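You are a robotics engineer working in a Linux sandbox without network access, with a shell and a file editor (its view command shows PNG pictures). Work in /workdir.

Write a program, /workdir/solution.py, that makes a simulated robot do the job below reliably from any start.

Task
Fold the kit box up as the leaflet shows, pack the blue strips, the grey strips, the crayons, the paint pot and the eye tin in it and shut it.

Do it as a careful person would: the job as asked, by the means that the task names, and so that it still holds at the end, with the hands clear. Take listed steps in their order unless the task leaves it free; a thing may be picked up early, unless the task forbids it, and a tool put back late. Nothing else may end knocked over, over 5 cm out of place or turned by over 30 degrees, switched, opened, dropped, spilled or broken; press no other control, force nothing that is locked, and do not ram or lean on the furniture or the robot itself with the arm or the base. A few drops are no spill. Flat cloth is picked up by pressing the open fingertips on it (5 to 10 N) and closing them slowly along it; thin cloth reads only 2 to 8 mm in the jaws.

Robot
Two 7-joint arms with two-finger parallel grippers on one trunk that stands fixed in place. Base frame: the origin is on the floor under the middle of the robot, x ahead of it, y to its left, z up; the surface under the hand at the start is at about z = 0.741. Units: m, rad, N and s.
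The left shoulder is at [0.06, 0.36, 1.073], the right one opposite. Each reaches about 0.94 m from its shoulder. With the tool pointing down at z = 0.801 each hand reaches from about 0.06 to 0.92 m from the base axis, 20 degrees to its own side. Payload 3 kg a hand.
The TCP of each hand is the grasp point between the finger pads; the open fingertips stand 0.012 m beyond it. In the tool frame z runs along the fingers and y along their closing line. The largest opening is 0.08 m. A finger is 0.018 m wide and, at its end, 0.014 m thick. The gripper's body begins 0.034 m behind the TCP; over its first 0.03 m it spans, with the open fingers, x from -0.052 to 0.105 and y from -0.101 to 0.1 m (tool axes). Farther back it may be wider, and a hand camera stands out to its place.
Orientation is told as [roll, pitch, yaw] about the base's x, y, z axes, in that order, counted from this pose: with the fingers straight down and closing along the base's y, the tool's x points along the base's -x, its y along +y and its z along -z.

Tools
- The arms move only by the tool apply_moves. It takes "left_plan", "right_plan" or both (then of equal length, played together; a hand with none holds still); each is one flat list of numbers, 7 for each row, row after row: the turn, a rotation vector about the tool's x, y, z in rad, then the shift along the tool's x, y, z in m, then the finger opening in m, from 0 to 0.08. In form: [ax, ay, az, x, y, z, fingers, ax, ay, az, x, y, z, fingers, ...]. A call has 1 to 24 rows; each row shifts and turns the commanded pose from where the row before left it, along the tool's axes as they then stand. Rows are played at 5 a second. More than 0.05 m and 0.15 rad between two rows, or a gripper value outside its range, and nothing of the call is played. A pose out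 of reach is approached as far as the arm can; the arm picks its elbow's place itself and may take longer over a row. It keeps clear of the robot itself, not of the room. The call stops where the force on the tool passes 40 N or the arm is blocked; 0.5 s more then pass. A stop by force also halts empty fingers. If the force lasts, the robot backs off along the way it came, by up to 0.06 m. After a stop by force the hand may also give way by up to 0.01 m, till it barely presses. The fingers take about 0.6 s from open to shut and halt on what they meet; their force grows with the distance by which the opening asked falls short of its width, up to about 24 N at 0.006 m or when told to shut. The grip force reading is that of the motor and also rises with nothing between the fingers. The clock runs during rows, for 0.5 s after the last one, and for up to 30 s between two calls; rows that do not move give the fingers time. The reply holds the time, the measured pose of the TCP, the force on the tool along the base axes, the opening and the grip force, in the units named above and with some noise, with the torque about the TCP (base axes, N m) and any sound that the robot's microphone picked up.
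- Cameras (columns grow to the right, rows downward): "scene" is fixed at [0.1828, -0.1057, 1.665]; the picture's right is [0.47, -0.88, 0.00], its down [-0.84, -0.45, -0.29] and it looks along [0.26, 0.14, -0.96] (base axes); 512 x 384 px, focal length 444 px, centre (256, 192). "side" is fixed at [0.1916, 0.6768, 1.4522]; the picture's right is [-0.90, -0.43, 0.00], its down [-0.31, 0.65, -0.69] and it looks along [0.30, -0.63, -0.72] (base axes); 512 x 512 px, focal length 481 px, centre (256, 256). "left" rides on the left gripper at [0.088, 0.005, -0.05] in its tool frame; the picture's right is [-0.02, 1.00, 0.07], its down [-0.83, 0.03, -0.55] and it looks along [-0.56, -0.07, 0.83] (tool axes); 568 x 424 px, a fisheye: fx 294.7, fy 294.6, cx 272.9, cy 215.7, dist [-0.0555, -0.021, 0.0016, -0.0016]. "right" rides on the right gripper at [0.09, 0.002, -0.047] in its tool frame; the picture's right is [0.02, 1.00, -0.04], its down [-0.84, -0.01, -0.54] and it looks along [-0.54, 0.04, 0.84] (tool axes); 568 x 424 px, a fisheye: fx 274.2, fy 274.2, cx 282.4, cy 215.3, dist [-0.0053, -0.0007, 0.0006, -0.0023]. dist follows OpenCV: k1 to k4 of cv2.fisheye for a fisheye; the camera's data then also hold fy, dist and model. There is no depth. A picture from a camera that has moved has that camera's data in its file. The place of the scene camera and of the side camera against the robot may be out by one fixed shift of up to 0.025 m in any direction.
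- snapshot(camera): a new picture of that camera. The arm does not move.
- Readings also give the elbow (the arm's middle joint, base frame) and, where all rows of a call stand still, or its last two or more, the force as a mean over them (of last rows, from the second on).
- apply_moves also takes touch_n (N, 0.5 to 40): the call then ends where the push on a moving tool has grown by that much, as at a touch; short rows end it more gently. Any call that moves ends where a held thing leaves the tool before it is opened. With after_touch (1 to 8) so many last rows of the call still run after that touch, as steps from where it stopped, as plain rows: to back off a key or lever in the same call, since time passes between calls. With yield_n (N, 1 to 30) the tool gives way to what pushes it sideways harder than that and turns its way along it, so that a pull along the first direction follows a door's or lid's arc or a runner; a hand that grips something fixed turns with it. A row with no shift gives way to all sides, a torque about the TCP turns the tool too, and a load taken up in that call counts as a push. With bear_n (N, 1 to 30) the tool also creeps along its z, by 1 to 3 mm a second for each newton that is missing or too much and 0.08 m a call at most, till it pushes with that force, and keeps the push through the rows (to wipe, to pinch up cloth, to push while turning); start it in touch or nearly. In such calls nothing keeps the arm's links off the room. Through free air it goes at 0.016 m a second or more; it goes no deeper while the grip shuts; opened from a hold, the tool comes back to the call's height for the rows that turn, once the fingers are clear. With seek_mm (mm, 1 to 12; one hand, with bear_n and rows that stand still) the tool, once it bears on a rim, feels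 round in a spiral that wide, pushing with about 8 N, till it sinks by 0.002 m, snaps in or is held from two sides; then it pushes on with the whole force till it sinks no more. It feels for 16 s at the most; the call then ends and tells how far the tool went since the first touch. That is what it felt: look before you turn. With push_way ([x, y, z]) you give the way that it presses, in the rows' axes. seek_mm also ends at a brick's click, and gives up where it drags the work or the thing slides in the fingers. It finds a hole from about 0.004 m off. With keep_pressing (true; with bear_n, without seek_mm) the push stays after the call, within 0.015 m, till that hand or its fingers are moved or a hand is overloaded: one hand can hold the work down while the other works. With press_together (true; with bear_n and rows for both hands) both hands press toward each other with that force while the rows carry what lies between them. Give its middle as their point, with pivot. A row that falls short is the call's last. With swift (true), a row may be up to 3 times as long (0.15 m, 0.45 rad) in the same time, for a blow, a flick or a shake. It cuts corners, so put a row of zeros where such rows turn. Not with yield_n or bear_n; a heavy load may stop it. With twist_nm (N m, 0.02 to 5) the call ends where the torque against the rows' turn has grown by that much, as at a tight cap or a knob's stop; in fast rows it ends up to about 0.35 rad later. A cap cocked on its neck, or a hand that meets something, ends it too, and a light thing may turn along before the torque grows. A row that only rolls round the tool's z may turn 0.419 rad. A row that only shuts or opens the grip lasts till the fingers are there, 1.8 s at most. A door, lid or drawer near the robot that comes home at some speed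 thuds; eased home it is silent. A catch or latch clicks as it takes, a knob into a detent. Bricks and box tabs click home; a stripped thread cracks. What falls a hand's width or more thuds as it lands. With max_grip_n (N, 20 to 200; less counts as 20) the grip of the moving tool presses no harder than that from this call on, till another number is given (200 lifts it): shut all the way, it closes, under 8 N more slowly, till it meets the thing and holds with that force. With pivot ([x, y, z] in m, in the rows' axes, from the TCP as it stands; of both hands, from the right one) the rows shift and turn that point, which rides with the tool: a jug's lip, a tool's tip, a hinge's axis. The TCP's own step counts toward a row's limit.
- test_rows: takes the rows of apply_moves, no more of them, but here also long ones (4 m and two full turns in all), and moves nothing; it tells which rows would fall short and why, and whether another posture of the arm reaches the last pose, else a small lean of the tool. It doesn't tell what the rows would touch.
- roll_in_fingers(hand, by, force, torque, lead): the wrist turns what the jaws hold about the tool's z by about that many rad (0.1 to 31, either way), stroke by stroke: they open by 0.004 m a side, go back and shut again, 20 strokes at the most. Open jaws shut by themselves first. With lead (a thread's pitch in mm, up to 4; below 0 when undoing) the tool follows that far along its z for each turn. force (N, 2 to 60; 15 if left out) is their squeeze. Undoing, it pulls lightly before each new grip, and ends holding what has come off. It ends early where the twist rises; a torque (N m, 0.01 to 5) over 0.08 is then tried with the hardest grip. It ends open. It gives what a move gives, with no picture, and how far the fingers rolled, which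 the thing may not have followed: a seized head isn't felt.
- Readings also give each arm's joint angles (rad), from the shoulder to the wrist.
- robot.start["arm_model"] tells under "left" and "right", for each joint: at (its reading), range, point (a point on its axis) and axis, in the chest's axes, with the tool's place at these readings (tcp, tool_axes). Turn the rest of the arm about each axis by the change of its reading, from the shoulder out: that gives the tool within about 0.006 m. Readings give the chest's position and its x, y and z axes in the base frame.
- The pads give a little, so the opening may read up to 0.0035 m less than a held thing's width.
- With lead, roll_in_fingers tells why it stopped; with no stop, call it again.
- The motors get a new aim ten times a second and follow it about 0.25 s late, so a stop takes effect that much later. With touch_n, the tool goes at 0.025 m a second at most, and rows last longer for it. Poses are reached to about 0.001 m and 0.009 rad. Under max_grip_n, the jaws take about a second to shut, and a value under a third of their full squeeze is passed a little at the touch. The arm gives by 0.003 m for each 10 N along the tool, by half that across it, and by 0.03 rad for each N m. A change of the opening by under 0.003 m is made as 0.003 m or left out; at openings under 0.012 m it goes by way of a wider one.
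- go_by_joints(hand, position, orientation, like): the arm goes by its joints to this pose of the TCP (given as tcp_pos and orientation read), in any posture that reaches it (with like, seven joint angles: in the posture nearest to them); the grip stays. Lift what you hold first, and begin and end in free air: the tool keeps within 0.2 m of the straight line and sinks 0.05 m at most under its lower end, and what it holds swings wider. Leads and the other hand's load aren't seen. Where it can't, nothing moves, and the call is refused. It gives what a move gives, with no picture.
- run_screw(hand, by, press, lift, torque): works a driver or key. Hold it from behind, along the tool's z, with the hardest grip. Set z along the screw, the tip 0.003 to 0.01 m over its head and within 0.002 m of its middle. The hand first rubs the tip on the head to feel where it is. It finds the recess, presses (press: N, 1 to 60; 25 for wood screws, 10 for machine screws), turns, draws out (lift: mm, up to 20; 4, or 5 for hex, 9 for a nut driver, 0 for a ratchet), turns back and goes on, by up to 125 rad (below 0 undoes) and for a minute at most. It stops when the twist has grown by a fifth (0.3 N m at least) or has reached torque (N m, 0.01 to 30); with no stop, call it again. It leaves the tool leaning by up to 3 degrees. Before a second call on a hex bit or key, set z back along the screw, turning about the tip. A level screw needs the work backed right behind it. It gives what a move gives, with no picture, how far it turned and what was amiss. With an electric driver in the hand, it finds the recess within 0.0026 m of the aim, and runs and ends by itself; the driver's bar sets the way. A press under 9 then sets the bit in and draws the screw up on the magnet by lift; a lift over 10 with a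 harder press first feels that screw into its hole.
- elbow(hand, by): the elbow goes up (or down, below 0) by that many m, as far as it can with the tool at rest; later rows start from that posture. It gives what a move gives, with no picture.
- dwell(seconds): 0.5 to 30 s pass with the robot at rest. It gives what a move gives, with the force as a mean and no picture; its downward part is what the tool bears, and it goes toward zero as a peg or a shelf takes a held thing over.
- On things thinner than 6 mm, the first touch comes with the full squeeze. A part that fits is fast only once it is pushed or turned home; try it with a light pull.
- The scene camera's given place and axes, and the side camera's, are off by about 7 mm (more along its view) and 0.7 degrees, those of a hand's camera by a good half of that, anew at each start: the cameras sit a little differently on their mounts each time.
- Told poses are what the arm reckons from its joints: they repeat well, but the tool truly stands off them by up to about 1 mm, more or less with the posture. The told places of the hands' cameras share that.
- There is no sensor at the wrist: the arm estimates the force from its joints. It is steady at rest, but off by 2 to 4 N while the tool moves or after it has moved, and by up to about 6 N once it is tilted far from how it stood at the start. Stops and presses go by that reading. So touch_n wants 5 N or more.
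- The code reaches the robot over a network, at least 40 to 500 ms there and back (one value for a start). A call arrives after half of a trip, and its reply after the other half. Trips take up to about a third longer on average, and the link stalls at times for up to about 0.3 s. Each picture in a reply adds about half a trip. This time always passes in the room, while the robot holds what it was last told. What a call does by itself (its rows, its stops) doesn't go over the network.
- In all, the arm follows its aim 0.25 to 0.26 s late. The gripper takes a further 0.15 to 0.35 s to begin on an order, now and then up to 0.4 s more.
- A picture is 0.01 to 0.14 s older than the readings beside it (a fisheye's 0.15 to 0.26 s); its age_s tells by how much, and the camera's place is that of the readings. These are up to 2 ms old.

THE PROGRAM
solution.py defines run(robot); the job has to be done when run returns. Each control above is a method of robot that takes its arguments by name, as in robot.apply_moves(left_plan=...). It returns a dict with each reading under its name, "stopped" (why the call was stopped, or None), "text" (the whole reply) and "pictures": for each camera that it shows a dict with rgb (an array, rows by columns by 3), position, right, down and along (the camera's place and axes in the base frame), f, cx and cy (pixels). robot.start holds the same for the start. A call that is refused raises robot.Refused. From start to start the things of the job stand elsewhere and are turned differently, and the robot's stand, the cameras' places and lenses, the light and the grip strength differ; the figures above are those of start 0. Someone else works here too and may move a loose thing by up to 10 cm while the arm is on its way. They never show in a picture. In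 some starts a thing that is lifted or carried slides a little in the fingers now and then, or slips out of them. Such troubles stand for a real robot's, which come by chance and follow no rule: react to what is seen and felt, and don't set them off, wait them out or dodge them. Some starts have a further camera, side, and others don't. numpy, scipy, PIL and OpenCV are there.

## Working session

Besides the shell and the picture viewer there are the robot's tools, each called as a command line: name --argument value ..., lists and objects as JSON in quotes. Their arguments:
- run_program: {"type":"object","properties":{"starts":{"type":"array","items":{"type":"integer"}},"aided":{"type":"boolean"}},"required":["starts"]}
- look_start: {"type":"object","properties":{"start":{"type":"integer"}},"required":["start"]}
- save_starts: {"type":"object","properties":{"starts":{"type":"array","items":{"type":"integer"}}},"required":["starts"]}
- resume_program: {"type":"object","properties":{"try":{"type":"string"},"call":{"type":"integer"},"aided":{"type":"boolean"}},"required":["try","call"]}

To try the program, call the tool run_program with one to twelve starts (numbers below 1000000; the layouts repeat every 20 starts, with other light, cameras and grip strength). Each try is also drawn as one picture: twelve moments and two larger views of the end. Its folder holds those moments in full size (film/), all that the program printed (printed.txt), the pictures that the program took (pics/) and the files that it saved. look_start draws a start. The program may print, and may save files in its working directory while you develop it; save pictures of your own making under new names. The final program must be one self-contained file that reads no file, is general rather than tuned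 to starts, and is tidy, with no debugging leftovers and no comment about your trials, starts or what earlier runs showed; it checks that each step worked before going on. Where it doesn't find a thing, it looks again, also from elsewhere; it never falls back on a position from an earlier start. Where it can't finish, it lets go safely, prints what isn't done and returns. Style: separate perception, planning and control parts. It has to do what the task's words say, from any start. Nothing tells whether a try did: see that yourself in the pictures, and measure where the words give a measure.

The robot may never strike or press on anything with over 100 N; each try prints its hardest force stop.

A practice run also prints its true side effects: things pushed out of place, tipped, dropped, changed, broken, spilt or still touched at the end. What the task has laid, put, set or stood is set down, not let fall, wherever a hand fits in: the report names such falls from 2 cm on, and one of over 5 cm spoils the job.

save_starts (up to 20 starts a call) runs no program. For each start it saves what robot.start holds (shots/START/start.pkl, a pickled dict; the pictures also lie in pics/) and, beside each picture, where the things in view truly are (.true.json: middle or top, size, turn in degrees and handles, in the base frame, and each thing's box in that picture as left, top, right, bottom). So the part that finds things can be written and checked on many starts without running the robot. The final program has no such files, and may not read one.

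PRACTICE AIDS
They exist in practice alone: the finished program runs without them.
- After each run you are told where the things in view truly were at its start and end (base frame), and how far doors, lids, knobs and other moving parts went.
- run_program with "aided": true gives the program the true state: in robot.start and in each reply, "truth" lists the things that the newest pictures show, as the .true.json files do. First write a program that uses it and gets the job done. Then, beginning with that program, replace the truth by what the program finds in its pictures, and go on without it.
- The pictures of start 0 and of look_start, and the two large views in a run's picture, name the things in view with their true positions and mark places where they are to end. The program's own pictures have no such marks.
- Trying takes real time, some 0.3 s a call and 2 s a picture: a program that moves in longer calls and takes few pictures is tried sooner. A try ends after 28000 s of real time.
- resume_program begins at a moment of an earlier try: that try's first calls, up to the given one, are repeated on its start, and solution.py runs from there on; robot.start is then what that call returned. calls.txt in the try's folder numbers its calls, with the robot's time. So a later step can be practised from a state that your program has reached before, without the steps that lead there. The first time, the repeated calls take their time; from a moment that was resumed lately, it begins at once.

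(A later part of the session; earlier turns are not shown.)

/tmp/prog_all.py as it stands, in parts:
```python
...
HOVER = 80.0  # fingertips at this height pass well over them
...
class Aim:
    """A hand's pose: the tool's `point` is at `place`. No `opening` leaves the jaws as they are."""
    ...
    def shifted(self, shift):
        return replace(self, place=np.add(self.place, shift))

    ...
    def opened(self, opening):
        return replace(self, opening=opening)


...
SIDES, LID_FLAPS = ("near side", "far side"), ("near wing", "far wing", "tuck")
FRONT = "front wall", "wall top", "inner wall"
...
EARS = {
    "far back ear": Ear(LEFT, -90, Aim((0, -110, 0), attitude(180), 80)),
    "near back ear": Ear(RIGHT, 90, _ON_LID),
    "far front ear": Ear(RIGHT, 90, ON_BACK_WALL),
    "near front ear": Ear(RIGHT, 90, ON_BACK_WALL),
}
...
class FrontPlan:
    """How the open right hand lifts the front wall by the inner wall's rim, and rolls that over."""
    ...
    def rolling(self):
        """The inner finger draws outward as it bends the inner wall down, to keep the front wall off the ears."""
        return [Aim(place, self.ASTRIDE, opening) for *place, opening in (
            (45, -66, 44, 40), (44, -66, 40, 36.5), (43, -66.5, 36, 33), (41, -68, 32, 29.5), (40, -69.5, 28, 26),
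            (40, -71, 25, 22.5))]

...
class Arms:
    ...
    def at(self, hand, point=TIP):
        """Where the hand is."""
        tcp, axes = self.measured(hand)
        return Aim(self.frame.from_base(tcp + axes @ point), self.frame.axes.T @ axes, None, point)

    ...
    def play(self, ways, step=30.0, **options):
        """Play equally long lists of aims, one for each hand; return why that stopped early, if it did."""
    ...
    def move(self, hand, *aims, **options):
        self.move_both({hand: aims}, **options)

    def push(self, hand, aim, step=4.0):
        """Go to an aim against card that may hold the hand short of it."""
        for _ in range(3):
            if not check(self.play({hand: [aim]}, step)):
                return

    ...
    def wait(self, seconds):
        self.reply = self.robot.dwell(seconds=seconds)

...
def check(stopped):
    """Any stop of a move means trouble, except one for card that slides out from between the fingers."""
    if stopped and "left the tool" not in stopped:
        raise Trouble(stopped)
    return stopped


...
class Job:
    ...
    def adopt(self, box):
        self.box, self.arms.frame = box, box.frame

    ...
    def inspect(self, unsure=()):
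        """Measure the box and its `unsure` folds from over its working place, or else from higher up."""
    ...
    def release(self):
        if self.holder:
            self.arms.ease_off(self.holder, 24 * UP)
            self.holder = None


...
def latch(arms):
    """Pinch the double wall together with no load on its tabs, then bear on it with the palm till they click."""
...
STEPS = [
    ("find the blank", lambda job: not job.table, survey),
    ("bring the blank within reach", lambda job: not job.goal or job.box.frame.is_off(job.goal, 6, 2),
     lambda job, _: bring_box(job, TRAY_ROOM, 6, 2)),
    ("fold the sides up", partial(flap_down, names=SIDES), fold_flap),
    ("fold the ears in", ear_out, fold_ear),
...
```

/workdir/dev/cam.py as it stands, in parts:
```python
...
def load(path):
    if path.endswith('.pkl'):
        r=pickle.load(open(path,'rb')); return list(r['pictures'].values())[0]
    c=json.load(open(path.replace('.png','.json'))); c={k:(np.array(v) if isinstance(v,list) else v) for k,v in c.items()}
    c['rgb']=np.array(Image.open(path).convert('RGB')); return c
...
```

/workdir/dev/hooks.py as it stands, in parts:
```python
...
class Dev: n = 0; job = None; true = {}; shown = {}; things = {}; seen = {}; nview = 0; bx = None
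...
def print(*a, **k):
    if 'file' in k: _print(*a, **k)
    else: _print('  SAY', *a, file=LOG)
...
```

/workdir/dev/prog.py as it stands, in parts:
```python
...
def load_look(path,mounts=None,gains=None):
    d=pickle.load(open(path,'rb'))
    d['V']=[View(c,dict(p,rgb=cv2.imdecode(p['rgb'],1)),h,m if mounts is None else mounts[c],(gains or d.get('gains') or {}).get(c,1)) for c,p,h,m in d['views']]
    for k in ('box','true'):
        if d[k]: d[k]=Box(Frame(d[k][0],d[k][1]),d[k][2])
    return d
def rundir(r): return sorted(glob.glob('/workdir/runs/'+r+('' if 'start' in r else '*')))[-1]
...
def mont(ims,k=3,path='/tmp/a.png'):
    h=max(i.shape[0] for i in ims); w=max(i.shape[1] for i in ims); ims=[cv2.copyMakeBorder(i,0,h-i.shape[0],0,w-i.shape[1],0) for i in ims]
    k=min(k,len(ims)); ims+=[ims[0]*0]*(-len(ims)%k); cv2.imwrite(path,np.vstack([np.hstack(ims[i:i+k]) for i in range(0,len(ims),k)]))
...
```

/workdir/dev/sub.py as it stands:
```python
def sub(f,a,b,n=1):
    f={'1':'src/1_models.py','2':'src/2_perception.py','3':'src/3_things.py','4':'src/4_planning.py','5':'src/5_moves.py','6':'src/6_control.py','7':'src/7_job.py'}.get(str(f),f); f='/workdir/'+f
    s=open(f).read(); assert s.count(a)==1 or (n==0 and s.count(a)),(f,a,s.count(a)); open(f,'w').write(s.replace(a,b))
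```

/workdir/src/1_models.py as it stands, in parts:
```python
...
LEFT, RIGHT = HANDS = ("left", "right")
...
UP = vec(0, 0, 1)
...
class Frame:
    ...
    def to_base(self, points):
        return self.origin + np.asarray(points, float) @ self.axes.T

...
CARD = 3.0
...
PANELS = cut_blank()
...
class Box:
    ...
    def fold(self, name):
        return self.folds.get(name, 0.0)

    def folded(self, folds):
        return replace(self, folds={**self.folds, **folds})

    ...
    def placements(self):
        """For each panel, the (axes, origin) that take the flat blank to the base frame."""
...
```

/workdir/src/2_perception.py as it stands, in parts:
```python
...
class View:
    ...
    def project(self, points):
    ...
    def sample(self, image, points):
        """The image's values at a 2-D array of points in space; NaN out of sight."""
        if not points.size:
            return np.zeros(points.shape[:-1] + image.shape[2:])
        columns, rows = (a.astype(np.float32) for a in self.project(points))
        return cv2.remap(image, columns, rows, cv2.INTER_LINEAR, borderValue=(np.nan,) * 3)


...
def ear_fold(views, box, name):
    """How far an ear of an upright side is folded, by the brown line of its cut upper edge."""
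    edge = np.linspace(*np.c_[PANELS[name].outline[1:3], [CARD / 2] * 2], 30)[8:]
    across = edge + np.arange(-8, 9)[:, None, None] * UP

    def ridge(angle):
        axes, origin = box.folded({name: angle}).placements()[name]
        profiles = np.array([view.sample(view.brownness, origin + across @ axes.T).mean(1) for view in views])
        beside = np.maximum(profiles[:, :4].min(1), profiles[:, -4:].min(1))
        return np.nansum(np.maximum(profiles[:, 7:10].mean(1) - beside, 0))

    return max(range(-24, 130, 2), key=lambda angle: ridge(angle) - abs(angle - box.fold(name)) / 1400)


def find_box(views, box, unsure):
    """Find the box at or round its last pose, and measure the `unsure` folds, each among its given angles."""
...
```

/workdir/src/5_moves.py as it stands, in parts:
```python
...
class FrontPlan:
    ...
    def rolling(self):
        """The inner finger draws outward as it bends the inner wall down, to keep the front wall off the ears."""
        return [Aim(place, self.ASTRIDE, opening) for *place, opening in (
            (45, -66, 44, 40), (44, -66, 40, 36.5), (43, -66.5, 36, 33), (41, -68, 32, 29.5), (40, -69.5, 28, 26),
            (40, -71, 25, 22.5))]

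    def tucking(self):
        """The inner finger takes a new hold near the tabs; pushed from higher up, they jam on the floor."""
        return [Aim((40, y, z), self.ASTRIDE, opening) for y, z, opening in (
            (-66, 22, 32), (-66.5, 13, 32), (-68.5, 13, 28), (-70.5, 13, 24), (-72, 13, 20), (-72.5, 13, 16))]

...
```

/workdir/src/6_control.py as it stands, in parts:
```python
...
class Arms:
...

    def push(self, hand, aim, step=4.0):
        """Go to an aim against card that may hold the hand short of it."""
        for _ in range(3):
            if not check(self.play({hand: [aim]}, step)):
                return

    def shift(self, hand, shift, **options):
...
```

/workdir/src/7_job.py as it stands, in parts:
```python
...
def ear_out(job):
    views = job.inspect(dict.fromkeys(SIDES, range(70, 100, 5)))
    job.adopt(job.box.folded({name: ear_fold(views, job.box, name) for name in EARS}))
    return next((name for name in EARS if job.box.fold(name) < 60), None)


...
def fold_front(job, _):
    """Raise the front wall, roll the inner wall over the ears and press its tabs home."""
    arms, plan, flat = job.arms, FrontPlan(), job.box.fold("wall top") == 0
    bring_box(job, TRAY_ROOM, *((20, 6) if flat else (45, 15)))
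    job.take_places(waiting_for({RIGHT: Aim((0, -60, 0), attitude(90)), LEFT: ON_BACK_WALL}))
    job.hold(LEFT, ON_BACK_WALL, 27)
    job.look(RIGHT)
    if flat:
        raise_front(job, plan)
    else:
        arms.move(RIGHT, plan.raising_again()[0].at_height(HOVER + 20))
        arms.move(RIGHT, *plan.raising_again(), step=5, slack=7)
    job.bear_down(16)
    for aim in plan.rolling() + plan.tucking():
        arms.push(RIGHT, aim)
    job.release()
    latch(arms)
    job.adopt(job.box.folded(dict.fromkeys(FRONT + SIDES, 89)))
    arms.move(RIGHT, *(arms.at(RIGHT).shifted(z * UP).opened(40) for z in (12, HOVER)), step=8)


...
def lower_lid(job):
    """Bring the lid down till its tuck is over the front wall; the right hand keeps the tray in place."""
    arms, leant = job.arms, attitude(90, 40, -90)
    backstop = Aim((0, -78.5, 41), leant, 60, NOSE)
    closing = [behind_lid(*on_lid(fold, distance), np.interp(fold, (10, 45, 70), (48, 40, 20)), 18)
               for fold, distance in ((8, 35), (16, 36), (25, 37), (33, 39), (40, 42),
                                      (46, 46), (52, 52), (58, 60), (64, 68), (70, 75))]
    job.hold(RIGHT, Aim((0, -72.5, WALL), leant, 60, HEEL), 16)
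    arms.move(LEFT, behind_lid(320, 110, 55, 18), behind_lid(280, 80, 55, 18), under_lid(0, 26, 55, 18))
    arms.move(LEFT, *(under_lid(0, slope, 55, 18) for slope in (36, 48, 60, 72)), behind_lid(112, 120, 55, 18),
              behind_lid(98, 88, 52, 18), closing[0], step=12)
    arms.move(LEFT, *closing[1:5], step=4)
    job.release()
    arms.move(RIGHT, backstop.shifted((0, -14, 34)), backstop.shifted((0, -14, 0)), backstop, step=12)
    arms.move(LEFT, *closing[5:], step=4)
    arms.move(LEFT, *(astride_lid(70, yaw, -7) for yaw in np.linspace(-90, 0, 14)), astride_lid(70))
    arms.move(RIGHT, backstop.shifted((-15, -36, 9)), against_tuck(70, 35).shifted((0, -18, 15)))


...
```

```bash
cd /workdir && ./sy 073 | cut -c1-330; sed -n '/^== 3/,/^== 4/p' runs/073_start21/log.txt | grep -v "^#.*\(swing\|take_places\|step_back\|land\|hold\)" | tail -32 | cut -c1-190
```

```text
--- 073_start21
1 #226 push<fold_front | r[48.1,-68.3,51.8] F[1,-2,6] g29.6 | H[1,1,4] | fs=74 STOP 45 N
1   SAY lock the front wall: stopped in row 2 (right hand): the force on the tool passed its limit at 45 N (the readings are from af
3   SAY raise the back wall: a hand did not get to where it was sent
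--- 073_start43
1 #46 drag_blank<bring_box | l[70.0,175.6,3.0] F[-2,0,1] g20.0 | r[-27.2,-73.0,2.9] F[0,0,0] g44.0 | box[-1, -3, 0] y-10 STOP 40 N
1   SAY pack the blue strips: it has moved
--- 073_start46
1 #255 push<fold_front | r[38.9,-68.4,12.0] F[1,-2,0] g25.0 | H[1,0,1] | box[-1, -2, 0] y-1 STOP 40 N
1   SAY lock the front wall: stopped in row 1 (left hand): the force on the tool passed its limit at 40 N (the readings are from aft
1 #288 push<fold_front | r[39.3,-69.0,13.9] F[1,-1,2] g23.0 | H[1,-1,-1] STOP 40 N
1   SAY lock the front wall: stopped in row 1 (left hand): the force on the tool passed its limit at 40 N (the readings are from aft
1 #321 push<fold_front | r[38.8,-68.9,14.2] F[0,-2,0] g22.6 | H[1,0,2] STOP 40 N
1   SAY lock the front wall: stopped in row 1 (left hand): the force on the tool passed its limit at 40 N (the readings are from aft
1 #694 lower_lid<shut | r[-0.1,-98.1,53.9] F[0,-4,5] g60.0 | BW=82 l=20 | box[-1, -26, 0] y0 | blue[-53,-23,12,90,0] | grey[-3,-24,1
1   SAY shut the lid: stopped in row 7 (right hand): the force on the tool passed its limit at 49 N (the readings are from after the
--- 073_start47
1 #246 push<fold_front | r[38.8,-70.2,12.4] F[0,-2,3] g23.6 | H[0,2,4] | IW=65 WT=95 STOP 40 N
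1   SAY lock the front wall: stopped in row 1 (left hand): the force on the tool passed its limit at 40 N (the readings are from aft
1 #278 push<fold_front | r[39.6,-69.3,12.9] F[0,1,0] g25.1 | H[0,3,1] | box[0, -3, 0] y-1 STOP 40 N
1   SAY lock the front wall: stopped in row 1 (left hand): the force on the tool passed its limit at 40 N (the readings are from aft
1   SAY pack the paint pot: it has slipped out of the jaws
--- 073_start57
1 #74 ease_off<release | l[62.3,23.9,3.2] F[-1,0,3] g80.0 STOP 40 N
1 #106 ease_off<release | r[-56.7,-22.1,3.1] F[-2,1,1] g79.8 STOP 40 N
1   SAY pack the grey strips: it has moved
  FIT#136 [447.7 210.8 742.5] y0.3 n254 0.84 err[-0.7  0.2 -0. ] -0.3 
#137 fold_ear | l[120.5,125.9,79.7] F[-1,1,-4] g0.0 | H[-3,-4,20]
#138 lower<fold_ear | l[120.0,125.7,23.5] F[3,0,-3] g0.0 | H[-3,-3,19]
#139 fold_ear | l[76.7,44.6,36.6] F[0,-1,-2] g49.7 | H[-3,-3,19] | fbe=139 fs=81
#140 fold_ear | l[78.2,42.4,37.3] F[1,0,-3] g15.9 | H[-3,-4,20] | fbe=163 fs=87
#141 fold_ear | l[76.6,95.9,80.0] F[1,0,-3] g49.8 | H[-3,-3,20] | fbe=87 fs=83
#143 ease_off<release | r[11.7,-108.6,19.2] F[-1,-1,-1] g79.7
  FIT#149 [447.6 211.  742.5] y0.3 n625 0.90 err[ 0.4  0.  -0. ] -0.3 
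  FIT#149 [447.6 211.  742.5] y0.3 n625 0.90 err[ 0.4 -0.  -0. ] -0.3 ns=87~0.3(86) fs=84~0.3(83)
#156 press<bear_down | l[41.7,256.7,5.7] F[-5,-1,20] g45.9
  FIT#158 [447.3 211.  742.5] y0.4 n196 0.88 err[ 0.7 -0.1 -0. ] -0.4 
  FIT#158 [447.3 211.  742.5] y0.4 n196 0.88 err[ 0.7 -0.1 -0. ] -0.4 
#159 fold_ear | r[-121.5,124.7,80.4] F[0,0,1] g0.0 | H[-4,-3,21]
#160 lower<fold_ear | r[-122.0,125.6,23.4] F[0,0,2] g0.0 | H[-5,-2,21]
#161 fold_ear | r[-78.4,43.5,37.1] F[1,0,0] g50.1 | H[-4,-1,20] | nbe=141 ns=81
#162 fold_ear | r[-78.7,43.2,37.1] F[0,1,1] g16.5 | H[-4,-2,20] | nbe=162 ns=85
#163 fold_ear | r[-76.6,96.9,80.0] F[0,-1,0] g50.4 | H[-4,-1,20] | nbe=89 ns=82
#165 ease_off<release | l[38.7,259.9,22.7] F[0,-1,-4] g45.8
  FIT#171 [447.8 211.  742.5] y0.3 n524 0.75 err[ 0.2  0.  -0. ] -0.3 
  FIT#171 [447.8 211.  742.5] y0.3 n530 0.76 err[ 0.2  0.  -0. ] -0.3 ns=83~0.3(82) fs=84~0.3(83)
#178 press<bear_down | l[-12.5,109.9,2.6] F[-4,3,21] g79.8
  FIT#180 [447.9 212.7 742.5] y0.5 n125 0.83 err[ 0.  -1.7 -0. ] -0.5 
  FIT#180 [447.9 212.8 742.5] y0.5 n128 0.85 err[ 0.1 -1.8 -0. ] -0.5 
#181 fold_ear | r[-125.6,-124.9,79.7] F[1,-2,0] g0.0 | H[-5,3,21]
#182 lower<fold_ear | r[-125.9,-124.8,23.8] F[0,-2,3] g0.0 | H[-4,3,21]
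#183 fold_ear | r[-78.6,-43.7,37.4] F[0,-3,1] g49.8 | H[-4,2,21] | nfe=141
#184 fold_ear | r[-78.8,-43.1,37.9] F[0,0,0] g16.0 | H[-4,3,21] | nfe=163 ns=85
#185 fold_ear | r[-46.2,-58.8,79.7] F[1,-1,1] g80.0 | H[-4,2,21] | nfe=87 ns=86
#187 ease_off<release | l[-9.1,111.2,19.4] F[-1,0,-1] g79.8
  FIT#193 [447.7 211.  742.5] y0.4 n511 0.74 err[ 0.3  0.  -0. ] -0.4 
  FIT#193 [447.8 211.  742.5] y0.4 n517 0.75 err[ 0.2  0.  -0. ] -0.4 ns=87~0.3(86) fs=84~0.3(83)
== 4 lock the front wall call 193 t=429.8
```

```bash
cd /workdir/dev && cat > ear.py <<'E'
from prog import *
def ridges(views, box, name):
    edge = np.linspace(*np.c_[PANELS[name].outline[1:3], [CARD / 2] * 2], 30)[8:]
    across = edge + np.arange(-8, 9)[:, None, None] * UP
    def ridge(angle):
        axes, origin = box.folded({name: angle}).placements()[name]
        profiles = np.array([view.sample(view.brownness, origin + across @ axes.T).mean(1) for view in views])
        beside = np.maximum(profiles[:, :4].min(1), profiles[:, -4:].min(1))
        return np.nan_to_num(np.maximum(profiles[:, 7:10].mean(1) - beside, 0))
    return np.array([ridge(a) for a in range(-24,130,2)])
E
cat > /tmp/t.py <<'E'
from ear import *
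ims=[]
for n in (149,171):
    d=load_look(rundir('073_start21')+f'/look{n}.pkl'); V=d['V']; b=find_box(V,d['box'],dict.fromkeys(SIDES,range(70,100,5)))
    R=ridges(V,b,'far front ear'); print(n,d['box'].folds,d['true'].fold('far front ear')); print((R.T*100).round().astype(int))
    for v in V:
        u,w=v.project(b.frame.to_base((60,-80,30))); u=int(u);w=int(w); im=cv2.copyMakeBorder(np.ascontiguousarray(v.rgb[...,::-1]).astype(np.uint8),400,400,400,400,0)
        ims.append(cv2.resize(im[w+310:w+490,u+310:u+490],None,fx=2,fy=2,interpolation=cv2.INTER_CUBIC))
mont(ims,4)
E
python3 - < /tmp/t.py
```

```text
149 {'near side': np.float64(86.48629358646949), 'far side': 83, 'far back ear': 88, 'near back ear': -10, 'far front ear': -14, 'near front ear': -10} -12.9
[[ 0  0  0  0  0  0  0  0  0  0  0  0  0  0  0  0  0  1  1  1  1  1  1  0  0  0  0  0  0  0  0  0  0  0  0  0  0  0  0  0  0  0  0  0  0  0  0  0  0  4 11 20 30 29 27 23 15  5  0  0  0  0  0  0  0
   0  0  0  0  0  0  0  0  0  0  0  0]
 [ 0  3  7 12 19 22 18  9  3  0  0  0  0  0  0  0  0  0  0  0  0  0  0  0  0  0  0  0  1  1  1  0  0  0  0  0  0  0  0  0  1  2  2  2  1  0  0  0  0  0  0  0  0  0  0  0  0  0  0  0  0  0  0  0  0
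   0  0  0  0  0  0  0  0  0  0  0  0]]
171 {'near side': 83, 'far side': np.float64(83.61624064146713), 'far back ear': 86, 'near back ear': 88, 'far front ear': 80, 'near front ear': -10} -12.9
[[ 0  0  0  0  0  0  0  0  0  0  0  0  0  0  0  1  2  2  2  1  1  1  2  3  3  2  1  0  0  0  0  0  0  0  0  0  0  0  0  0  0  0  0  0  0  0  0  5 11 20 28 27 25 20 13  4  0  0  0  0  0  0  0  0  0
   0  0  0  0  0  0  0  0  0  0  0  0]
 [ 0  3  7 12 19 22 18 10  3  0  0  0  0  0  0  0  0  0  0  0  0  0  0  0  0  0  0  0  1  1  1  0  0  0  0  0  0  0  0  1  1  2  2  2  1  0  0  0  0  0  0  0  0  0  0  0  0  0  0  0  0  0  0  0  0
   0  0  0  0  0  0  0  0  0  0  0  0]]
```

View /tmp/a.png

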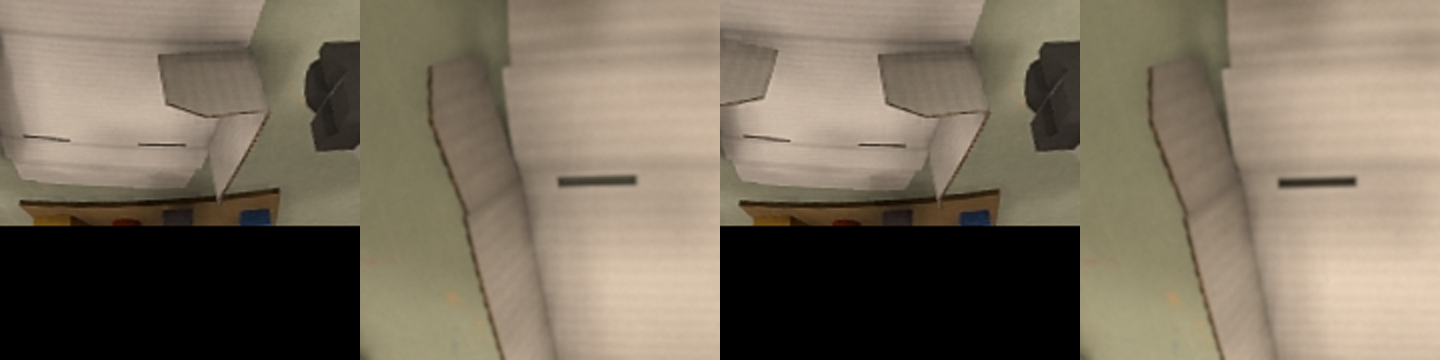

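```bash
cd /workdir && for s in 21 30 22 43 46 47 56 57; do echo -n "$s: latch calls "; grep -c "<latch" runs/073_start$s/log.txt; done; for s in 30 47; do echo; grep "push<fold_front\|<latch" runs/073_start$s/log.txt | head -16 | cut -c1-150; done; sed -n '/^#689/,/^#696/p' runs/073_start46/log.txt | cut -c1-150
```

```text
21: latch calls 4
30: latch calls 4
22: latch calls 2
43: latch calls 2
46: latch calls 2
47: latch calls 2
56: latch calls 2
57: latch calls 2

#247 push<fold_front | r[44.7,-66.1,44.6] F[0,0,4] g39.8 | H[2,1,17] | IW=94
#248 push<fold_front | r[43.6,-66.3,39.8] F[0,0,4] g36.7 | H[2,1,17] | IW=103
#249 push<fold_front | r[42.0,-67.3,36.1] F[-1,1,4] g32.9 | H[2,1,17] | FW=87 IW=112
#250 push<fold_front | r[40.8,-67.8,32.4] F[-1,3,4] g30.1 | H[2,1,17] | IW=119 WT=21
#251 push<fold_front | r[39.4,-69.9,27.9] F[0,2,4] g26.4 | H[2,1,17] | FW=90 IW=129
#252 push<fold_front | r[39.0,-70.3,26.5] F[-1,6,6] g22.9 | H[0,2,16] | WT=24
#253 push<fold_front | r[38.6,-66.6,21.0] F[-1,3,3] g31.9 | H[0,2,15] | WT=20
#254 push<fold_front | r[39.0,-66.7,13.4] F[-1,3,5] g32.1 | H[0,2,14] | IW=131
#255 push<fold_front | r[38.8,-67.2,13.1] F[0,7,4] g29.0 | H[1,-1,17] | WT=22 | box[0, -1, 0] y-1
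#256 push<fold_front | r[37.9,-69.2,13.3] F[-1,3,0] g23.2 | H[1,-4,15] | WT=27 | STOP the held thing left the tool
#257 push<fold_front | r[38.3,-69.2,13.4] F[-6,5,3] g23.2 | H[2,-4,14]
#258 push<fold_front | r[38.9,-71.3,12.9] F[-2,3,0] g18.7 | H[1,-4,15] | IW=128 WT=36 | STOP the held thing left the tool
#259 push<fold_front | r[39.0,-71.4,12.9] F[-4,5,0] g18.6 | H[1,-3,15]
#260 push<fold_front | r[39.8,-72.6,13.2] F[-5,0,1] g14.3 | H[2,-3,16] | WT=41
#262 press<latch | r[41.3,-72.4,12.8] F[-2,-1,2] g8.9 | IW=122 WT=57 | box[2, 1, 0] y0
#263 press<latch | r[43.5,-69.2,9.2] F[-5,-4,29] g12.2 | ffe=91 IW=107 WT=69 | box[2, 3, 0] y0

#236 push<fold_front | r[45.4,-66.3,44.2] F[2,2,4] g39.5 | H[1,5,17] | fs=90 WT=94
#237 push<fold_front | r[44.7,-65.6,41.1] F[3,2,6] g36.9 | H[1,5,17] | IW=19 WT=97
#238 push<fold_front | r[43.7,-66.1,37.3] F[2,3,6] g33.1 | H[0,4,16] | IW=28
#239 push<fold_front | r[41.4,-66.7,33.2] F[3,3,6] g30.4 | H[0,3,16] | IW=37
#240 push<fold_front | r[39.4,-67.9,29.4] F[1,3,6] g26.6 | H[0,3,16] | IW=48
#241 push<fold_front | r[39.5,-69.8,25.3] F[1,4,4] g23.2 | H[0,3,16] | IW=59
#242 push<fold_front | r[39.4,-66.0,21.1] F[0,3,3] g32.3 | H[0,2,17] | IW=51
#243 push<fold_front | r[39.1,-67.1,12.6] F[1,3,3] g32.3 | H[0,3,16] | IW=58
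#244 push<fold_front | r[38.9,-68.1,11.3] F[1,7,0] g29.3 | H[0,3,16] | IW=62 | box[-1, 0, -1] y-1
#245 push<fold_front | r[38.1,-69.2,11.8] F[0,8,2] g25.1 | H[0,1,16] | box[-1, -2, -1] y-1
#246 push<fold_front | r[38.8,-70.2,12.4] F[0,-2,3] g23.6 | H[0,2,4] | IW=65 WT=95 | STOP the force on the tool passed its limit at 40 N
#269 push<fold_front | r[45.6,-64.8,46.0] F[2,3,2] g39.9 | H[-2,3,16] | FW=80 IW=49
#270 push<fold_front | r[44.8,-64.9,41.8] F[2,3,3] g37.2 | H[-2,3,16] | IW=55 WT=67
#271 push<fold_front | r[44.4,-65.3,38.1] F[3,3,3] g33.4 | H[-2,4,16] | fs=90 FW=83 IW=57 WT=72
#272 push<fold_front | r[41.8,-66.1,34.6] F[2,3,4] g29.6 | H[-2,3,16] | FW=85 IW=64
#273 push<fold_front | r[40.1,-68.2,29.2] F[1,4,1] g26.2 | H[-2,3,16] | FW=88 IW=68 WT=83 | box[0, 1, -1] y0
#689 press<bear_down | r[0.2,-65.4,55.5] F[-1,-2,16] g59.8
#690 lower_lid<shut | l[17.6,229.8,66.3] F[0,0,0] g66.0 | H[-1,-2,16]
#691 lower_lid<shut | l[18.2,79.1,78.0] F[1,2,1] g66.0 | H[-3,-2,18] | BW=90 fbe=90 l=4
#692 lower_lid<shut | l[18.9,58.8,76.0] F[2,5,0] g66.0 | H[-2,-3,16] | l=36
#693 ease_off<release | r[-0.4,-66.2,72.6] F[0,-1,0] g60.0 | l=24 | box[-1, -10, 0] y0 | blue[-52,-6,12,90,0] | grey[-2,-8,12,-90,0] | crayons[-26,-32
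#694 lower_lid<shut | r[-0.1,-98.1,53.9] F[0,-4,5] g60.0 | BW=82 l=20 | box[-1, -26, 0] y0 | blue[-53,-23,12,90,0] | grey[-3,-24,12,-90,0] | crayons[-
  SAY shut the lid: stopped in row 7 (right hand): the force on the tool passed its limit at 49 N (the readings are from after the stop); the commande
#695 ease_off<back_off | l[17.6,56.1,76.2] F[1,1,0] g72.0
#696 ease_off<back_off | l[17.2,182.1,218.6] F[0,-2,-2] g72.0 | l=14
```

```bash
cd /workdir/dev && cat > /tmp/t.py <<'E'
from ear import *
from multiprocessing import Pool
cv2.setNumThreads(1)
A=np.arange(-24,130,2)
def one(r):
    try: n=pickle.load(open(r+'/state04.pkl','rb'))['n']; d=load_look(r+f'/look{n:03d}.pkl')
    except Exception as e: return None
    V=d['V']; b=find_box(V,d['box'],dict.fromkeys(SIDES,range(70,100,5))); o=r[-11:]
    for name in EARS:
        R=ridges(V,b,name)*100; t=d['true'].fold(name); good=abs(A-t)<12; bad=A<60
        o+=f' | L{R[good,0].max():3.0f}/{R[bad,0].max():2.0f} R{R[good,1].max():3.0f}/{R[bad,1].max():2.0f}'
    return o
print(list(EARS))
with Pool(2) as p: print('\n'.join(filter(None,p.map(one,sorted(glob.glob('/workdir/runs/07[013]*'))))))
E
python3 - < /tmp/t.py
```

```text
['far back ear', 'near back ear', 'far front ear', 'near front ear']
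/070_start0 | L 11/ 3 R  9/ 1 | L  7/ 1 R  7/ 2 | L  0/ 0 R 35/ 3 | L  0/ 0 R 37/ 0
070_start12 | L  8/ 4 R 12/ 2 | L  5/ 3 R 10/ 2 | L  0/ 1 R 37/ 3 | L  0/ 1 R 37/ 0
070_start19 | L  5/ 1 R 12/ 1 | L  8/ 1 R  8/ 3 | L  0/ 4 R 34/ 2 | L  0/ 0 R 33/ 0
070_start24 | L 10/ 6 R  3/ 1 | L  4/ 2 R  1/ 0 | L  2/ 1 R 23/ 5 | L  0/14 R 24/ 2
070_start33 | L  9/ 2 R  9/ 1 | L  6/ 1 R  5/ 1 | L  0/11 R 31/ 2 | L  1/ 0 R 31/ 0
070_start35 | L  8/ 0 R 13/ 1 | L  4/ 1 R 11/ 9 | L  0/ 4 R 44/ 5 | L  0/ 0 R 43/ 0
070_start37 | L 11/ 4 R 13/ 5 | L  5/ 3 R 12/ 4 | L  0/ 1 R 45/ 1 | L  0/ 1 R 42/ 0
/070_start5 | L 14/ 4 R  8/ 2 | L  9/ 2 R  7/ 2 | L  0/14 R 33/ 4 | L  4/ 2 R 35/ 0
071_start21 | L 11/ 5 R  6/ 4 | L  8/ 2 R  4/ 2 | L  0/ 8 R 27/ 2 | L  3/ 0 R 27/ 0
071_start22 | L  9/ 2 R  7/ 0 | L  3/ 1 R  7/ 1 | L  1/ 0 R 31/ 6 | L  1/ 1 R 32/ 0
071_start28 | L 12/ 5 R 14/ 3 | L  6/ 3 R 10/ 0 | L  0/ 9 R 38/ 2 | L  0/15 R 35/ 0
071_start29 | L 10/ 9 R 11/ 1 | L  5/ 3 R  7/ 2 | L  0/ 3 R 37/ 2 | L  0/ 0 R 36/ 0
071_start30 | L  7/ 2 R  8/ 1 | L  3/ 3 R  6/ 4 | L  0/ 3 R 36/ 0 | L  0/ 1 R 35/ 0
071_start31 | L 12/ 4 R  8/ 0 | L  9/ 3 R  8/ 2 | L  0/ 5 R 34/ 4 | L  0/ 2 R 36/ 0
071_start34 | L 11/ 6 R  5/ 0 | L  7/ 3 R  4/ 0 | L  0/ 6 R 31/ 4 | L  0/ 1 R 30/ 0
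071_start38 | L  9/ 3 R 13/ 2 | L  6/ 3 R 12/ 2 | L  0/ 7 R 40/ 2 | L  2/ 1 R 38/ 0
071_start52 | L 12/ 8 R 10/ 3 | L  8/ 3 R  9/ 0 | L  0/ 3 R 36/ 3 | L  0/ 1 R 34/ 0
071_start66 | L  8/ 6 R  7/ 2 | L  3/ 2 R  5/ 1 | L  0/ 1 R 28/ 4 | L  1/ 0 R 30/ 0
073_start21 | L 11/ 4 R  5/ 4 | L  8/ 2 R  4/ 2 | L  0/ 2 R 22/22 | L  4/ 3 R 26/ 0
073_start22 | L  9/ 2 R  7/ 0 | L  3/ 1 R  5/ 1 | L  0/ 1 R 31/ 4 | L  0/ 0 R 33/ 0
073_start30 | L  8/ 2 R  9/ 2 | L  5/ 2 R  6/ 4 | L  0/ 1 R 35/ 0 | L  0/ 1 R 34/ 0
073_start43 | L  9/ 3 R 10/ 3 | L  5/ 2 R  8/ 3 | L  0/14 R 34/ 4 | L  1/ 2 R 33/ 9
073_start46 | L 14/ 3 R  8/ 1 | L  9/ 2 R  6/ 2 | L  0/ 4 R 29/ 3 | L  1/ 8 R 29/ 0
073_start47 | L  9/ 2 R 14/ 1 | L  7/ 1 R  9/ 1 | L  0/ 3 R 42/ 2 | L  0/ 2 R 43/ 0
073_start56 | L 10/ 6 R 10/ 2 | L  4/ 2 R  8/ 3 | L  0/ 4 R 38/ 4 | L  0/ 2 R 38/ 0
073_start57 | L 14/ 3 R  8/ 2 | L 10/ 2 R  3/ 3 | L  0/ 2 R 29/ 2 | L  3/ 1 R 28/ 0
```

```bash
cd /workdir && for s in 30 21; do grep -A4 "<latch" runs/073_start$s/log.txt | tail -7 | cut -c1-170; grep -o "WT=[0-9]*" runs/073_start$s/log.txt | tail -4| tr '\n' ' '; echo; done; sed -n '/^#239/,/^#246/p' runs/073_start30/log.txt | cut -c1-150; for d in runs/06[5-9]* runs/07*; do echo -n "${d:5}:$(grep '^== end' $d/log.txt | grep -o "'WT': [0-9]*" | cut -c7-) "; done
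```

```text
#263 press<latch | r[43.5,-69.2,9.2] F[-5,-4,29] g12.2 | ffe=91 IW=107 WT=69 | box[2, 3, 0] y0
#264 press<latch | r[41.9,-71.2,9.8] F[-2,0,2] g9.2 | WT=73
#265 press<latch | r[42.9,-68.6,7.4] F[-4,-4,29] g12.6 | IW=94 WT=86 | SND heard: click, click
#266 fold_front | r[43.8,-70.1,74.5] F[-1,-1,0] g39.6
#267 fold_front | r[42.8,-68.7,87.0] F[0,1,-1] g39.6
#268 take_places<inspect | l[-12.5,269.3,124.4] F[2,-1,1] g80.0 | r[44.2,-64.7,124.9] F[0,0,1] g79.6
#269 swing<take_places | l[0.6,269.4,125.4] F[1,0,1] g80.0
WT=83 WT=81 WT=78 WT=84 
#264 press<latch | r[43.3,-69.3,10.0] F[-5,-8,30] g12.2 | IW=108 WT=69
#265 press<latch | r[41.8,-71.1,10.5] F[0,-1,3] g9.2 | WT=72
#266 press<latch | r[42.8,-68.7,7.9] F[-4,-2,28] g12.3 | IW=92 WT=89 | box[-3, 4, 0] y-1 | SND heard: click, click
#267 fold_front | r[42.5,-70.4,74.2] F[-1,-3,-1] g40.3 | WT=87 | box[-4, 2, 0] y-1
#268 fold_front | r[43.5,-68.7,88.2] F[2,0,-2] g40.3
#269 take_places<inspect | l[-7.0,268.8,125.3] F[2,0,-3] g79.8 | r[55.3,-65.0,125.7] F[1,0,0] g80.0 | nfe=90
#270 swing<take_places | l[-0.5,269.9,125.2] F[-1,0,-4] g79.8
WT=81 WT=78 WT=77 WT=75 
#239 press<raise_front | r[1.9,-186.2,16.4] F[0,-12,4] g61.9 | H[-1,4,27] | FW=4 IW=9 WT=9 | box[1, 1, 0] y0
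#240 raise_front<fold_front | r[7.0,-175.4,42.1] F[2,-4,1] g62.2 | H[-2,5,27] | FW=6 IW=40 WT=18
#241 raise_front<fold_front | r[21.8,-167.4,67.6] F[-1,-3,1] g61.8 | H[-1,5,27] | FW=28 IW=43
#242 raise_front<fold_front | r[40.6,-93.5,73.5] F[2,-1,4] g61.9 | H[-1,4,27] | FW=81 IW=50 WT=20
#245 raise_front<fold_front | r[48.9,-65.0,59.0] F[1,0,4] g39.8 | H[-1,4,27] | FW=90 IW=66 WT=23
#246 press<bear_down | l[-12.1,110.7,3.1] F[2,1,17] g80.0
065_start13:55 065_start3: 066_start13:63 066_start3:44 066_start4:88 066_start47:55 067_start47:56 068_start47:88 069_start13:85 069_start16:87 069_start29: 069_start3:88 069_start35:88 069_start8: 070_start0:88 070_start12:84 070_start19:88 070_start24:91 070_start33:88 070_start35:88 070_start37:82 070_start5:82 071_start21: 071_start22:86 071_start28:88 071_start29:88 071_start30:88 071_start31:89 071_start34:90 071_start38:88 071_start52:89 071_start66:91 072_start34:90 073_start21:75 073_start22:89 073_start30:84 073_start43:89 073_start46:89 073_start47:88 073_start56:88 073_start57:89 
```

```bash
cd /workdir/dev && python3 - <<'E'
from sub import sub
sub(7,'''    views = job.inspect(dict.fromkeys(SIDES, range(70, 100, 5)))
    job.adopt(job.box.folded({name: ear_fold(views, job.box, name) for name in EARS}))
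''','''    """The first ear that has not been folded yet, or has sprung out again."""
    views = job.inspect(dict.fromkeys(SIDES, range(70, 100, 5)))
    job.adopt(job.box.folded({name: ear_fold(views, job.box, name) for name in EARS}))
''')
sub(2,'''    """How far an ear of an upright side is folded, by the brown line of its cut upper edge."""
''','''    """How far an ear of an upright side has stayed folded, by the brown line of its cut upper edge."""
    views = [view for view in views if view.camera == RIGHT or "back" in name]
''')
sub(2,'''    return max(range(-24, 130, 2), key=lambda angle: ridge(angle) - abs(angle - box.fold(name)) / 1400)''',
'''    angles = range(-24, 130 if box.fold(name) > 50 else 50, 2)
    return max(angles, key=lambda angle: ridge(angle) - abs(angle - box.fold(name)) / 1400)''')
sub(5,'''            (40, -71, 25, 22.5))]

    def tucking(self):
        """The inner finger takes a new hold near the tabs; pushed from higher up, they jam on the floor."""
        return [Aim((40, y, z), self.ASTRIDE, opening) for y, z, opening in (
            (-66, 22, 32), (-66.5, 13, 32), (-68.5, 13, 28), (-70.5, 13, 24), (-72, 13, 20), (-72.5, 13, 16))]''',
'''            (40, -71, 25, 22.5), (40, -66, 22, 32), (40, -66.5, 13, 32))]

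    def tucking(self):
        """The jaws close on the wall down by its tabs; pushed from higher up, these jam on the floor."""
        return [Aim((40, y, 13), self.ASTRIDE, opening)
                for y, opening in ((-68.5, 28), (-70.5, 24), (-72, 20), (-72.5, 16))]''')
sub(7,'''    for aim in plan.rolling() + plan.tucking():
        arms.push(RIGHT, aim)
    job.release()
    latch(arms)
''','''    arms.push(RIGHT, plan.rolling())
    job.release()
    arms.push(RIGHT, plan.tucking())
    latch(arms)
    arms.wait(30)
''')
sub(6,'''    def push(self, hand, aim, step=4.0):
        """Go to an aim against card that may hold the hand short of it."""
        for _ in range(3):
            if not check(self.play({hand: [aim]}, step)):
                return
''','''    def push(self, hand, aims):
        """Go from aim to aim against card that may hold the hand short of them."""
        for aim in aims:
            for _ in range(3):
                if not check(self.play({hand: [aim]}, 4)):
                    break
''')
sub(7,'''    arms.move(LEFT, *closing[1:5], step=4)
    job.release()
    arms.move(RIGHT, backstop.shifted((0, -14, 34)), backstop.shifted((0, -14, 0)), backstop, step=12)''',
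'''    arms.move(LEFT, *closing[1:5], step=4)
    arms.wait(10)
    job.release()
    arms.move(RIGHT, backstop.shifted((0, -36, 34)), backstop.shifted((0, -36, 5)), backstop, step=8)''')
E
cd ..; grep -n "\.push(" src/*.py; ./mk until="pack the blue strips" 073_start30 4
```

```text
src/7_job.py:345:    arms.push(RIGHT, plan.rolling())
src/7_job.py:347:    arms.push(RIGHT, plan.tucking())
resume 073_start30 call 217 lock the front wall
```

resume_program --try "073_start30" --call 217 --aided true

```text
start 30: the program ran to its end; ended at 1055 s after 201 calls; force stops 0; side effects: none; picture: runs/074_start30/film.png
truly, at the start (base frame, m): kit box middle [0.49, 0.268, 0.733], turned 7.0 degrees; blue strips middle [0.528, -0.089, 0.749], turned -101.0 degrees; kit box inside top [0.49, 0.27, 0.734], turned 7.0 degrees; grey strips middle [0.582, -0.079, 0.749], turned -98.0 degrees; crayons middle [0.402, -0.04, 0.749], turned 81.0 degrees; paint pot middle [0.467, -0.005, 0.758], turned 5.0 degrees; eye tin middle [0.466, -0.082, 0.75], turned 67.0 degrees; box leaflet middle [0.741, 0.297, 0.864], turned -92.0 degrees; packing board middle [0.491, -0.07, 0.735], turned -102.0 degrees; kit box right side middle [0.594, 0.282, 0.733], turned to 0.0 degrees (shut 90.0, open 0.0); kit box right back ear middle [0.582, 0.381, 0.733], turned to 0.0 degrees (shut 90.0, open 0.0); kit box right front ear middle [0.607, 0.18, 0.733], turned to -0.0 degrees (shut 90.0, open 0.0); kit box back wall middle [0.477, 0.368, 0.733], turned to -0.0 degrees (shut 90.0, open 0.0); kit box front wall middle [0.503, 0.169, 0.733], turned to -0.0 degrees (shut 90.0, open 0.0); kit box wall top middle [0.506, 0.142, 0.733], turned to -0.0 degrees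 (shut 90.0, open 0.0); kit box right lid wing middle [0.559, 0.477, 0.733], turned to 0.0 degrees (shut 90.0, open 0.0)
truly, at the end (base frame, m): kit box middle [0.445, 0.246, 0.733], turned -6.0 degrees; blue strips middle [0.528, -0.089, 0.749], turned -101.0 degrees; kit box inside top [0.445, 0.248, 0.734], turned -6.0 degrees; grey strips middle [0.582, -0.079, 0.749], turned -98.0 degrees; crayons middle [0.402, -0.04, 0.749], turned 81.0 degrees; paint pot middle [0.467, -0.005, 0.758], turned 5.0 degrees; eye tin middle [0.466, -0.082, 0.75], turned 67.0 degrees; kit box wall top middle [0.437, 0.173, 0.78], turned to 88.0 degrees (shut 90.0, open 0.0); kit box lid flap middle [0.466, 0.453, 0.881], turned to 65.9 degrees (shut 90.0, open 0.0); kit box inner wall middle [0.437, 0.176, 0.757], turned to 91.1 degrees (shut 90.0, open 0.0); kit box front wall middle [0.436, 0.169, 0.757], turned to 89.4 degrees (shut 90.0, open 0.0); kit box right side middle [0.526, 0.237, 0.757], turned to 89.2 degrees (shut 90.0, open 0.0); kit box left side middle [0.363, 0.254, 0.757], turned to 89.2 degrees (shut 90.0, open 0.0); kit box right front ear middle [0.489, 0.167, 0.757], turned to 89.6 degrees (shut 90.0, open 0.0); kit box left front ear middle [0.384, 0.178, 0.757], turned to 89.6 degrees (shut 90.0, open 0.0); kit box right back ear middle [0.507, 0.314, 0.757], turned to 88.1 degrees (shut 90.0, open 0.0)
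truly, parts that move: kit box right side turns from 90 (shut) to 0 (open) degrees: 0 at the start, 0 to 145.6 on the way, 89.2 at the end; kit box right back ear turns from 90 (shut) to 0 (open) degrees: 0 at the start, -26.7 to 162.7 on the way, 88.1 at the end; kit box right front ear turns from 90 (shut) to 0 (open) degrees: -0 at the start, -12.5 to 165.1 on the way, 89.6 at the end; kit box back wall turns from 90 (shut) to 0 (open) degrees: -0 at the start, -1.7 to 90.5 on the way, 90.5 at the end; kit box front wall turns from 90 (shut) to 0 (open) degrees: -0 at the start, -0 to 90.5 on the way, 89.4 at the end; kit box wall top turns from 90 (shut) to 0 (open) degrees: -0 at the start, -0.1 to 97.7 on the way, 88 at the end; kit box right lid wing turns from 90 (shut) to 0 (open) degrees: 0 at the start, 0 to 161.8 on the way, 93.6 at the end; kit box left side turns from 90 (shut) to 0 (open) degrees: 0 at the start, 0 to 144.3 on the way, 89.2 at the end
```

```bash
cd /workdir && grep -A22 "ease_off<release" runs/074_start30/log.txt | head -20 | cut -c1-150; grep "WT=\|^==" runs/074_start30/log.txt | tail -9 | sed 's/|.*WT=/ WT=/' | cut -c1-150; ./mk until="crease the lid's flaps" 073_start46 4
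```

```text
#255 ease_off<release | l[-13.1,108.8,22.8] F[2,-2,0] g80.0 | box[0, -3, 0] y-1
#256 push<fold_front | r[38.5,-68.1,12.3] F[-1,0,3] g28.6 | IW=57
#257 push<fold_front | r[38.6,-70.3,13.2] F[-2,0,1] g24.8 | IW=74 WT=85 | STOP the held thing left the tool
#258 push<fold_front | r[40.5,-69.8,13.4] F[-1,0,0] g24.1 | IW=72 WT=88
#259 push<fold_front | r[40.6,-71.3,14.1] F[-2,0,2] g19.3 | IW=82 WT=82
#260 push<fold_front | r[40.3,-71.7,13.6] F[-2,0,3] g17.4 | IW=91 WT=77
#261 press<latch | r[40.4,-71.8,13.7] F[-2,0,3] g9.3 | IW=107 WT=73 | box[0, 2, 0] y0
#262 press<latch | r[43.5,-68.8,7.4] F[-7,-4,32] g12.6 | FW=90 IW=90 nfe=91 WT=89 | SND heard: click, click
#263 wait<fold_front | box[2, 4, 0] y0
#264 fold_front | r[43.3,-70.8,72.5] F[-2,1,-1] g39.6 | box[2, 2, 0] y0
#265 fold_front | r[43.8,-68.3,87.3] F[1,0,0] g39.6
#266 take_places<inspect | l[-14.5,270.7,124.8] F[2,-1,1] g80.0 | r[45.2,-64.9,125.1] F[-2,1,-1] g79.6
#267 swing<take_places | l[-0.5,270.5,124.9] F[1,0,1] g80.0
#268 swing<take_places | r[0.0,-50.2,145.2] F[-1,0,2] g79.6 | ns=89
  FIT#271 [422.3 245.8 731.3] y-1.3 n346 0.80 err[ 0.7 -0.8  0.2] 0.3 
  FIT#271 [422.5 246.1 731.3] y-1.3 n331 0.76 err[ 0.5 -1.1  0.2] 0.3 FW=88~0.4(89)
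== 5 crease the lid's flaps call 271 t=689.8
#272 take_places<inspect | l[-0.3,270.2,124.9] F[1,-1,1] g80.0 | r[0.1,-50.1,145.1] F[-1,0,2] g79.6
#273 swing<take_places | l[-0.3,270.2,124.9] F[1,-1,1] g80.0
#274 swing<take_places | r[-0.1,-49.8,145.5] F[-2,0,1] g79.6
#257 push<fold_front  WT=85 | STOP the held thing left the tool
#258 push<fold_front  WT=88
#259 push<fold_front  WT=82
#260 push<fold_front  WT=77
#261 press<latch  WT=73 | box[0, 2, 0] y0
#262 press<latch  WT=89 | SND heard: click, click
== 5 crease the lid's flaps call 271 t=689.8
== 6 raise the back wall call 390 t=972.5
== end 418 1053.9 {'t': 66, 'nfe': 90, 'ffe': 90, 'FW': 89, 'ns': 89, 'fs': 89, 'fw': 94, 'WT': 88, 'IW': 91, 'nw': 93, 'nbe': 89, 'BW': 90, 'fbe': 88
resume 073_start46 call 216 lock the front wall
```

```bash
cd /workdir && grep "FIT.*nw=" runs/074_start30/log.txt | cut -c1-150; sed -n '/^== 6/,$p' runs/074_start30/log.txt | tail -20 | cut -c1-190;  grep "raise_front" runs/074_start30/log.txt | tail -6 | cut -c1-150
```

```text
  FIT#277 [422.5 246.1 731.3] y-1.3 n345 0.79 err[ 0.5 -1.1  0.2] 0.3 nw=1~0.9(0) fw=-1~0.7(0) t=0~0.4(0)
  FIT#326 [425.5 172.5 731.3] y2.8 n311 0.68 err[-0.6 -0.5  0.2] 0.2 nw=92~0.5(93) fw=-1~0.7(0) t=2~0.5(1)
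  FIT#326 [425.5 172.5 731.3] y2.8 n311 0.68 err[-0.6 -0.5  0.2] 0.2 nw=92~0.5(93) fw=-1~0.7(0) t=2~0.5(1)
  FIT#358 [426.  174.1 731.3] y3.3 n307 0.68 err[-0.  -1.1  0.2] -0.3 nw=93~0.5(93) fw=95~0.5(94) t=1~0.5(1)
  FIT#390 [426.2 173.6 731.3] y3.5 n302 0.67 err[-0.2 -0.6  0.2] -0.5 nw=92~0.5(93) fw=95~0.5(94) t=66~0.9(66)
#400 grip_tray<raise_back_wall | r[-0.5,-72.8,60.7] F[0,1,1] g39.6
#401 lower<grip_tray | r[0.4,-72.9,20.2] F[-1,1,2] g39.6
#402 grip_tray<raise_back_wall | r[0.3,-72.9,19.8] F[-1,1,2] g9.5 | box[0, 1, 0] y-0
#403 carry_tray<raise_back_wall | r[-0.3,-73.0,21.0] F[-2,1,0] g9.5 | box[-1, 1, 1] y0
#404 raise_back_wall | l[-0.2,323.2,111.6] F[5,-2,3] g65.7
#405 raise_back_wall | r[0.4,-83.0,20.1] F[0,1,2] g9.5 | box[0, -9, 39] y0
#406 raise_back_wall | l[-0.3,218.3,112.6] F[6,0,2] g65.7
#407 raise_back_wall | l[-0.2,176.2,129.3] F[4,0,1] g65.7 | r[-0.3,-73.1,21.4] F[-2,0,2] g9.5 | l=12 | box[0, 1, 4] y0
#408 raise_back_wall | l[-0.4,84.2,53.6] F[5,1,3] g65.7 | BW=90 l=3
#409 wait<raise_back_wall | fbe=90 IW=92 | box[-1, 0, 2] y0
#410 raise_back_wall | l[0.6,284.3,103.1] F[6,-2,2] g65.7 | l=0
#411 let_go_of_tray<raise_back_wall | r[0.6,-72.2,20.6] F[-2,1,1] g9.6 | box[0, 2, 0] y0
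#412 let_go_of_tray<raise_back_wall | r[-0.0,-73.5,19.4] F[-2,1,1] g39.4
#413 let_go_of_tray<raise_back_wall | r[-0.2,-73.7,79.4] F[-2,0,0] g39.4
#414 take_places<inspect | l[0.5,329.5,125.4] F[5,-2,2] g79.6 | r[-1.1,-73.6,124.5] F[0,1,2] g79.5
#415 swing<take_places | l[0.1,329.8,210.0] F[3,-1,1] g79.6
#416 swing<take_places | r[0.2,-4.3,149.7] F[0,0,-1] g79.5 | fbe=88
  FIT#418 [444.4 245.6 731.3] y-6.4 n179 0.64 err[0.5 0.4 0.2] 0.4 
  FIT#418 [444.4 245.8 731.3] y-6.3 n184 0.66 err[0.6 0.3 0.2] 0.3 BW=42~0.7(90)
== end 418 1053.9 {'t': 66, 'nfe': 90, 'ffe': 90, 'FW': 89, 'ns': 89, 'fs': 89, 'fw': 94, 'WT': 88, 'IW': 91, 'nw': 93, 'nbe': 89, 'BW': 90, 'fbe': 88}
#235 find_rim<raise_front | r[-1.0,-196.6,2.6] F[-1,-1,0] g61.9 | H[-1,2,27]
#239 press<raise_front | r[1.6,-185.1,17.0] F[-2,-11,3] g61.9 | H[0,4,28] | FW=2 IW=11 WT=12
#240 raise_front<fold_front | r[6.5,-175.4,42.0] F[2,-3,4] g62.2 | H[-1,5,27] | FW=8 IW=25 WT=30
#241 raise_front<fold_front | r[22.0,-167.3,67.3] F[2,-2,2] g61.8 | H[0,4,27] | FW=28 IW=23 WT=37
#242 raise_front<fold_front | r[40.6,-94.1,73.2] F[2,-2,4] g61.9 | H[0,4,27] | FW=80 WT=47
#245 raise_front<fold_front | r[49.6,-64.7,58.7] F[2,1,3] g39.8 | H[0,4,27] | FW=88 WT=63
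```

```bash
cd /workdir && cat > dev/roll.py <<'E'
def mid_roll():
    job = Dev.job; arms, plan = job.arms, FrontPlan(); job.holder = LEFT
    arms.push(RIGHT, plan.rolling()); job.release(); arms.push(RIGHT, plan.tucking()); latch(arms); arms.wait(30)
    job.adopt(job.box.folded(dict.fromkeys(FRONT + SIDES, 89)))
    arms.move(RIGHT, *(arms.at(RIGHT).shifted(z * UP).opened(40) for z in (12, HOVER)), step=8)
mid_roll.__name__ = "lock the front wall"
STEPS.insert(4, mid_roll)
E
./mk with=roll 073_start30 4
```

```text
resume 073_start30 call 217 lock the front wall
```

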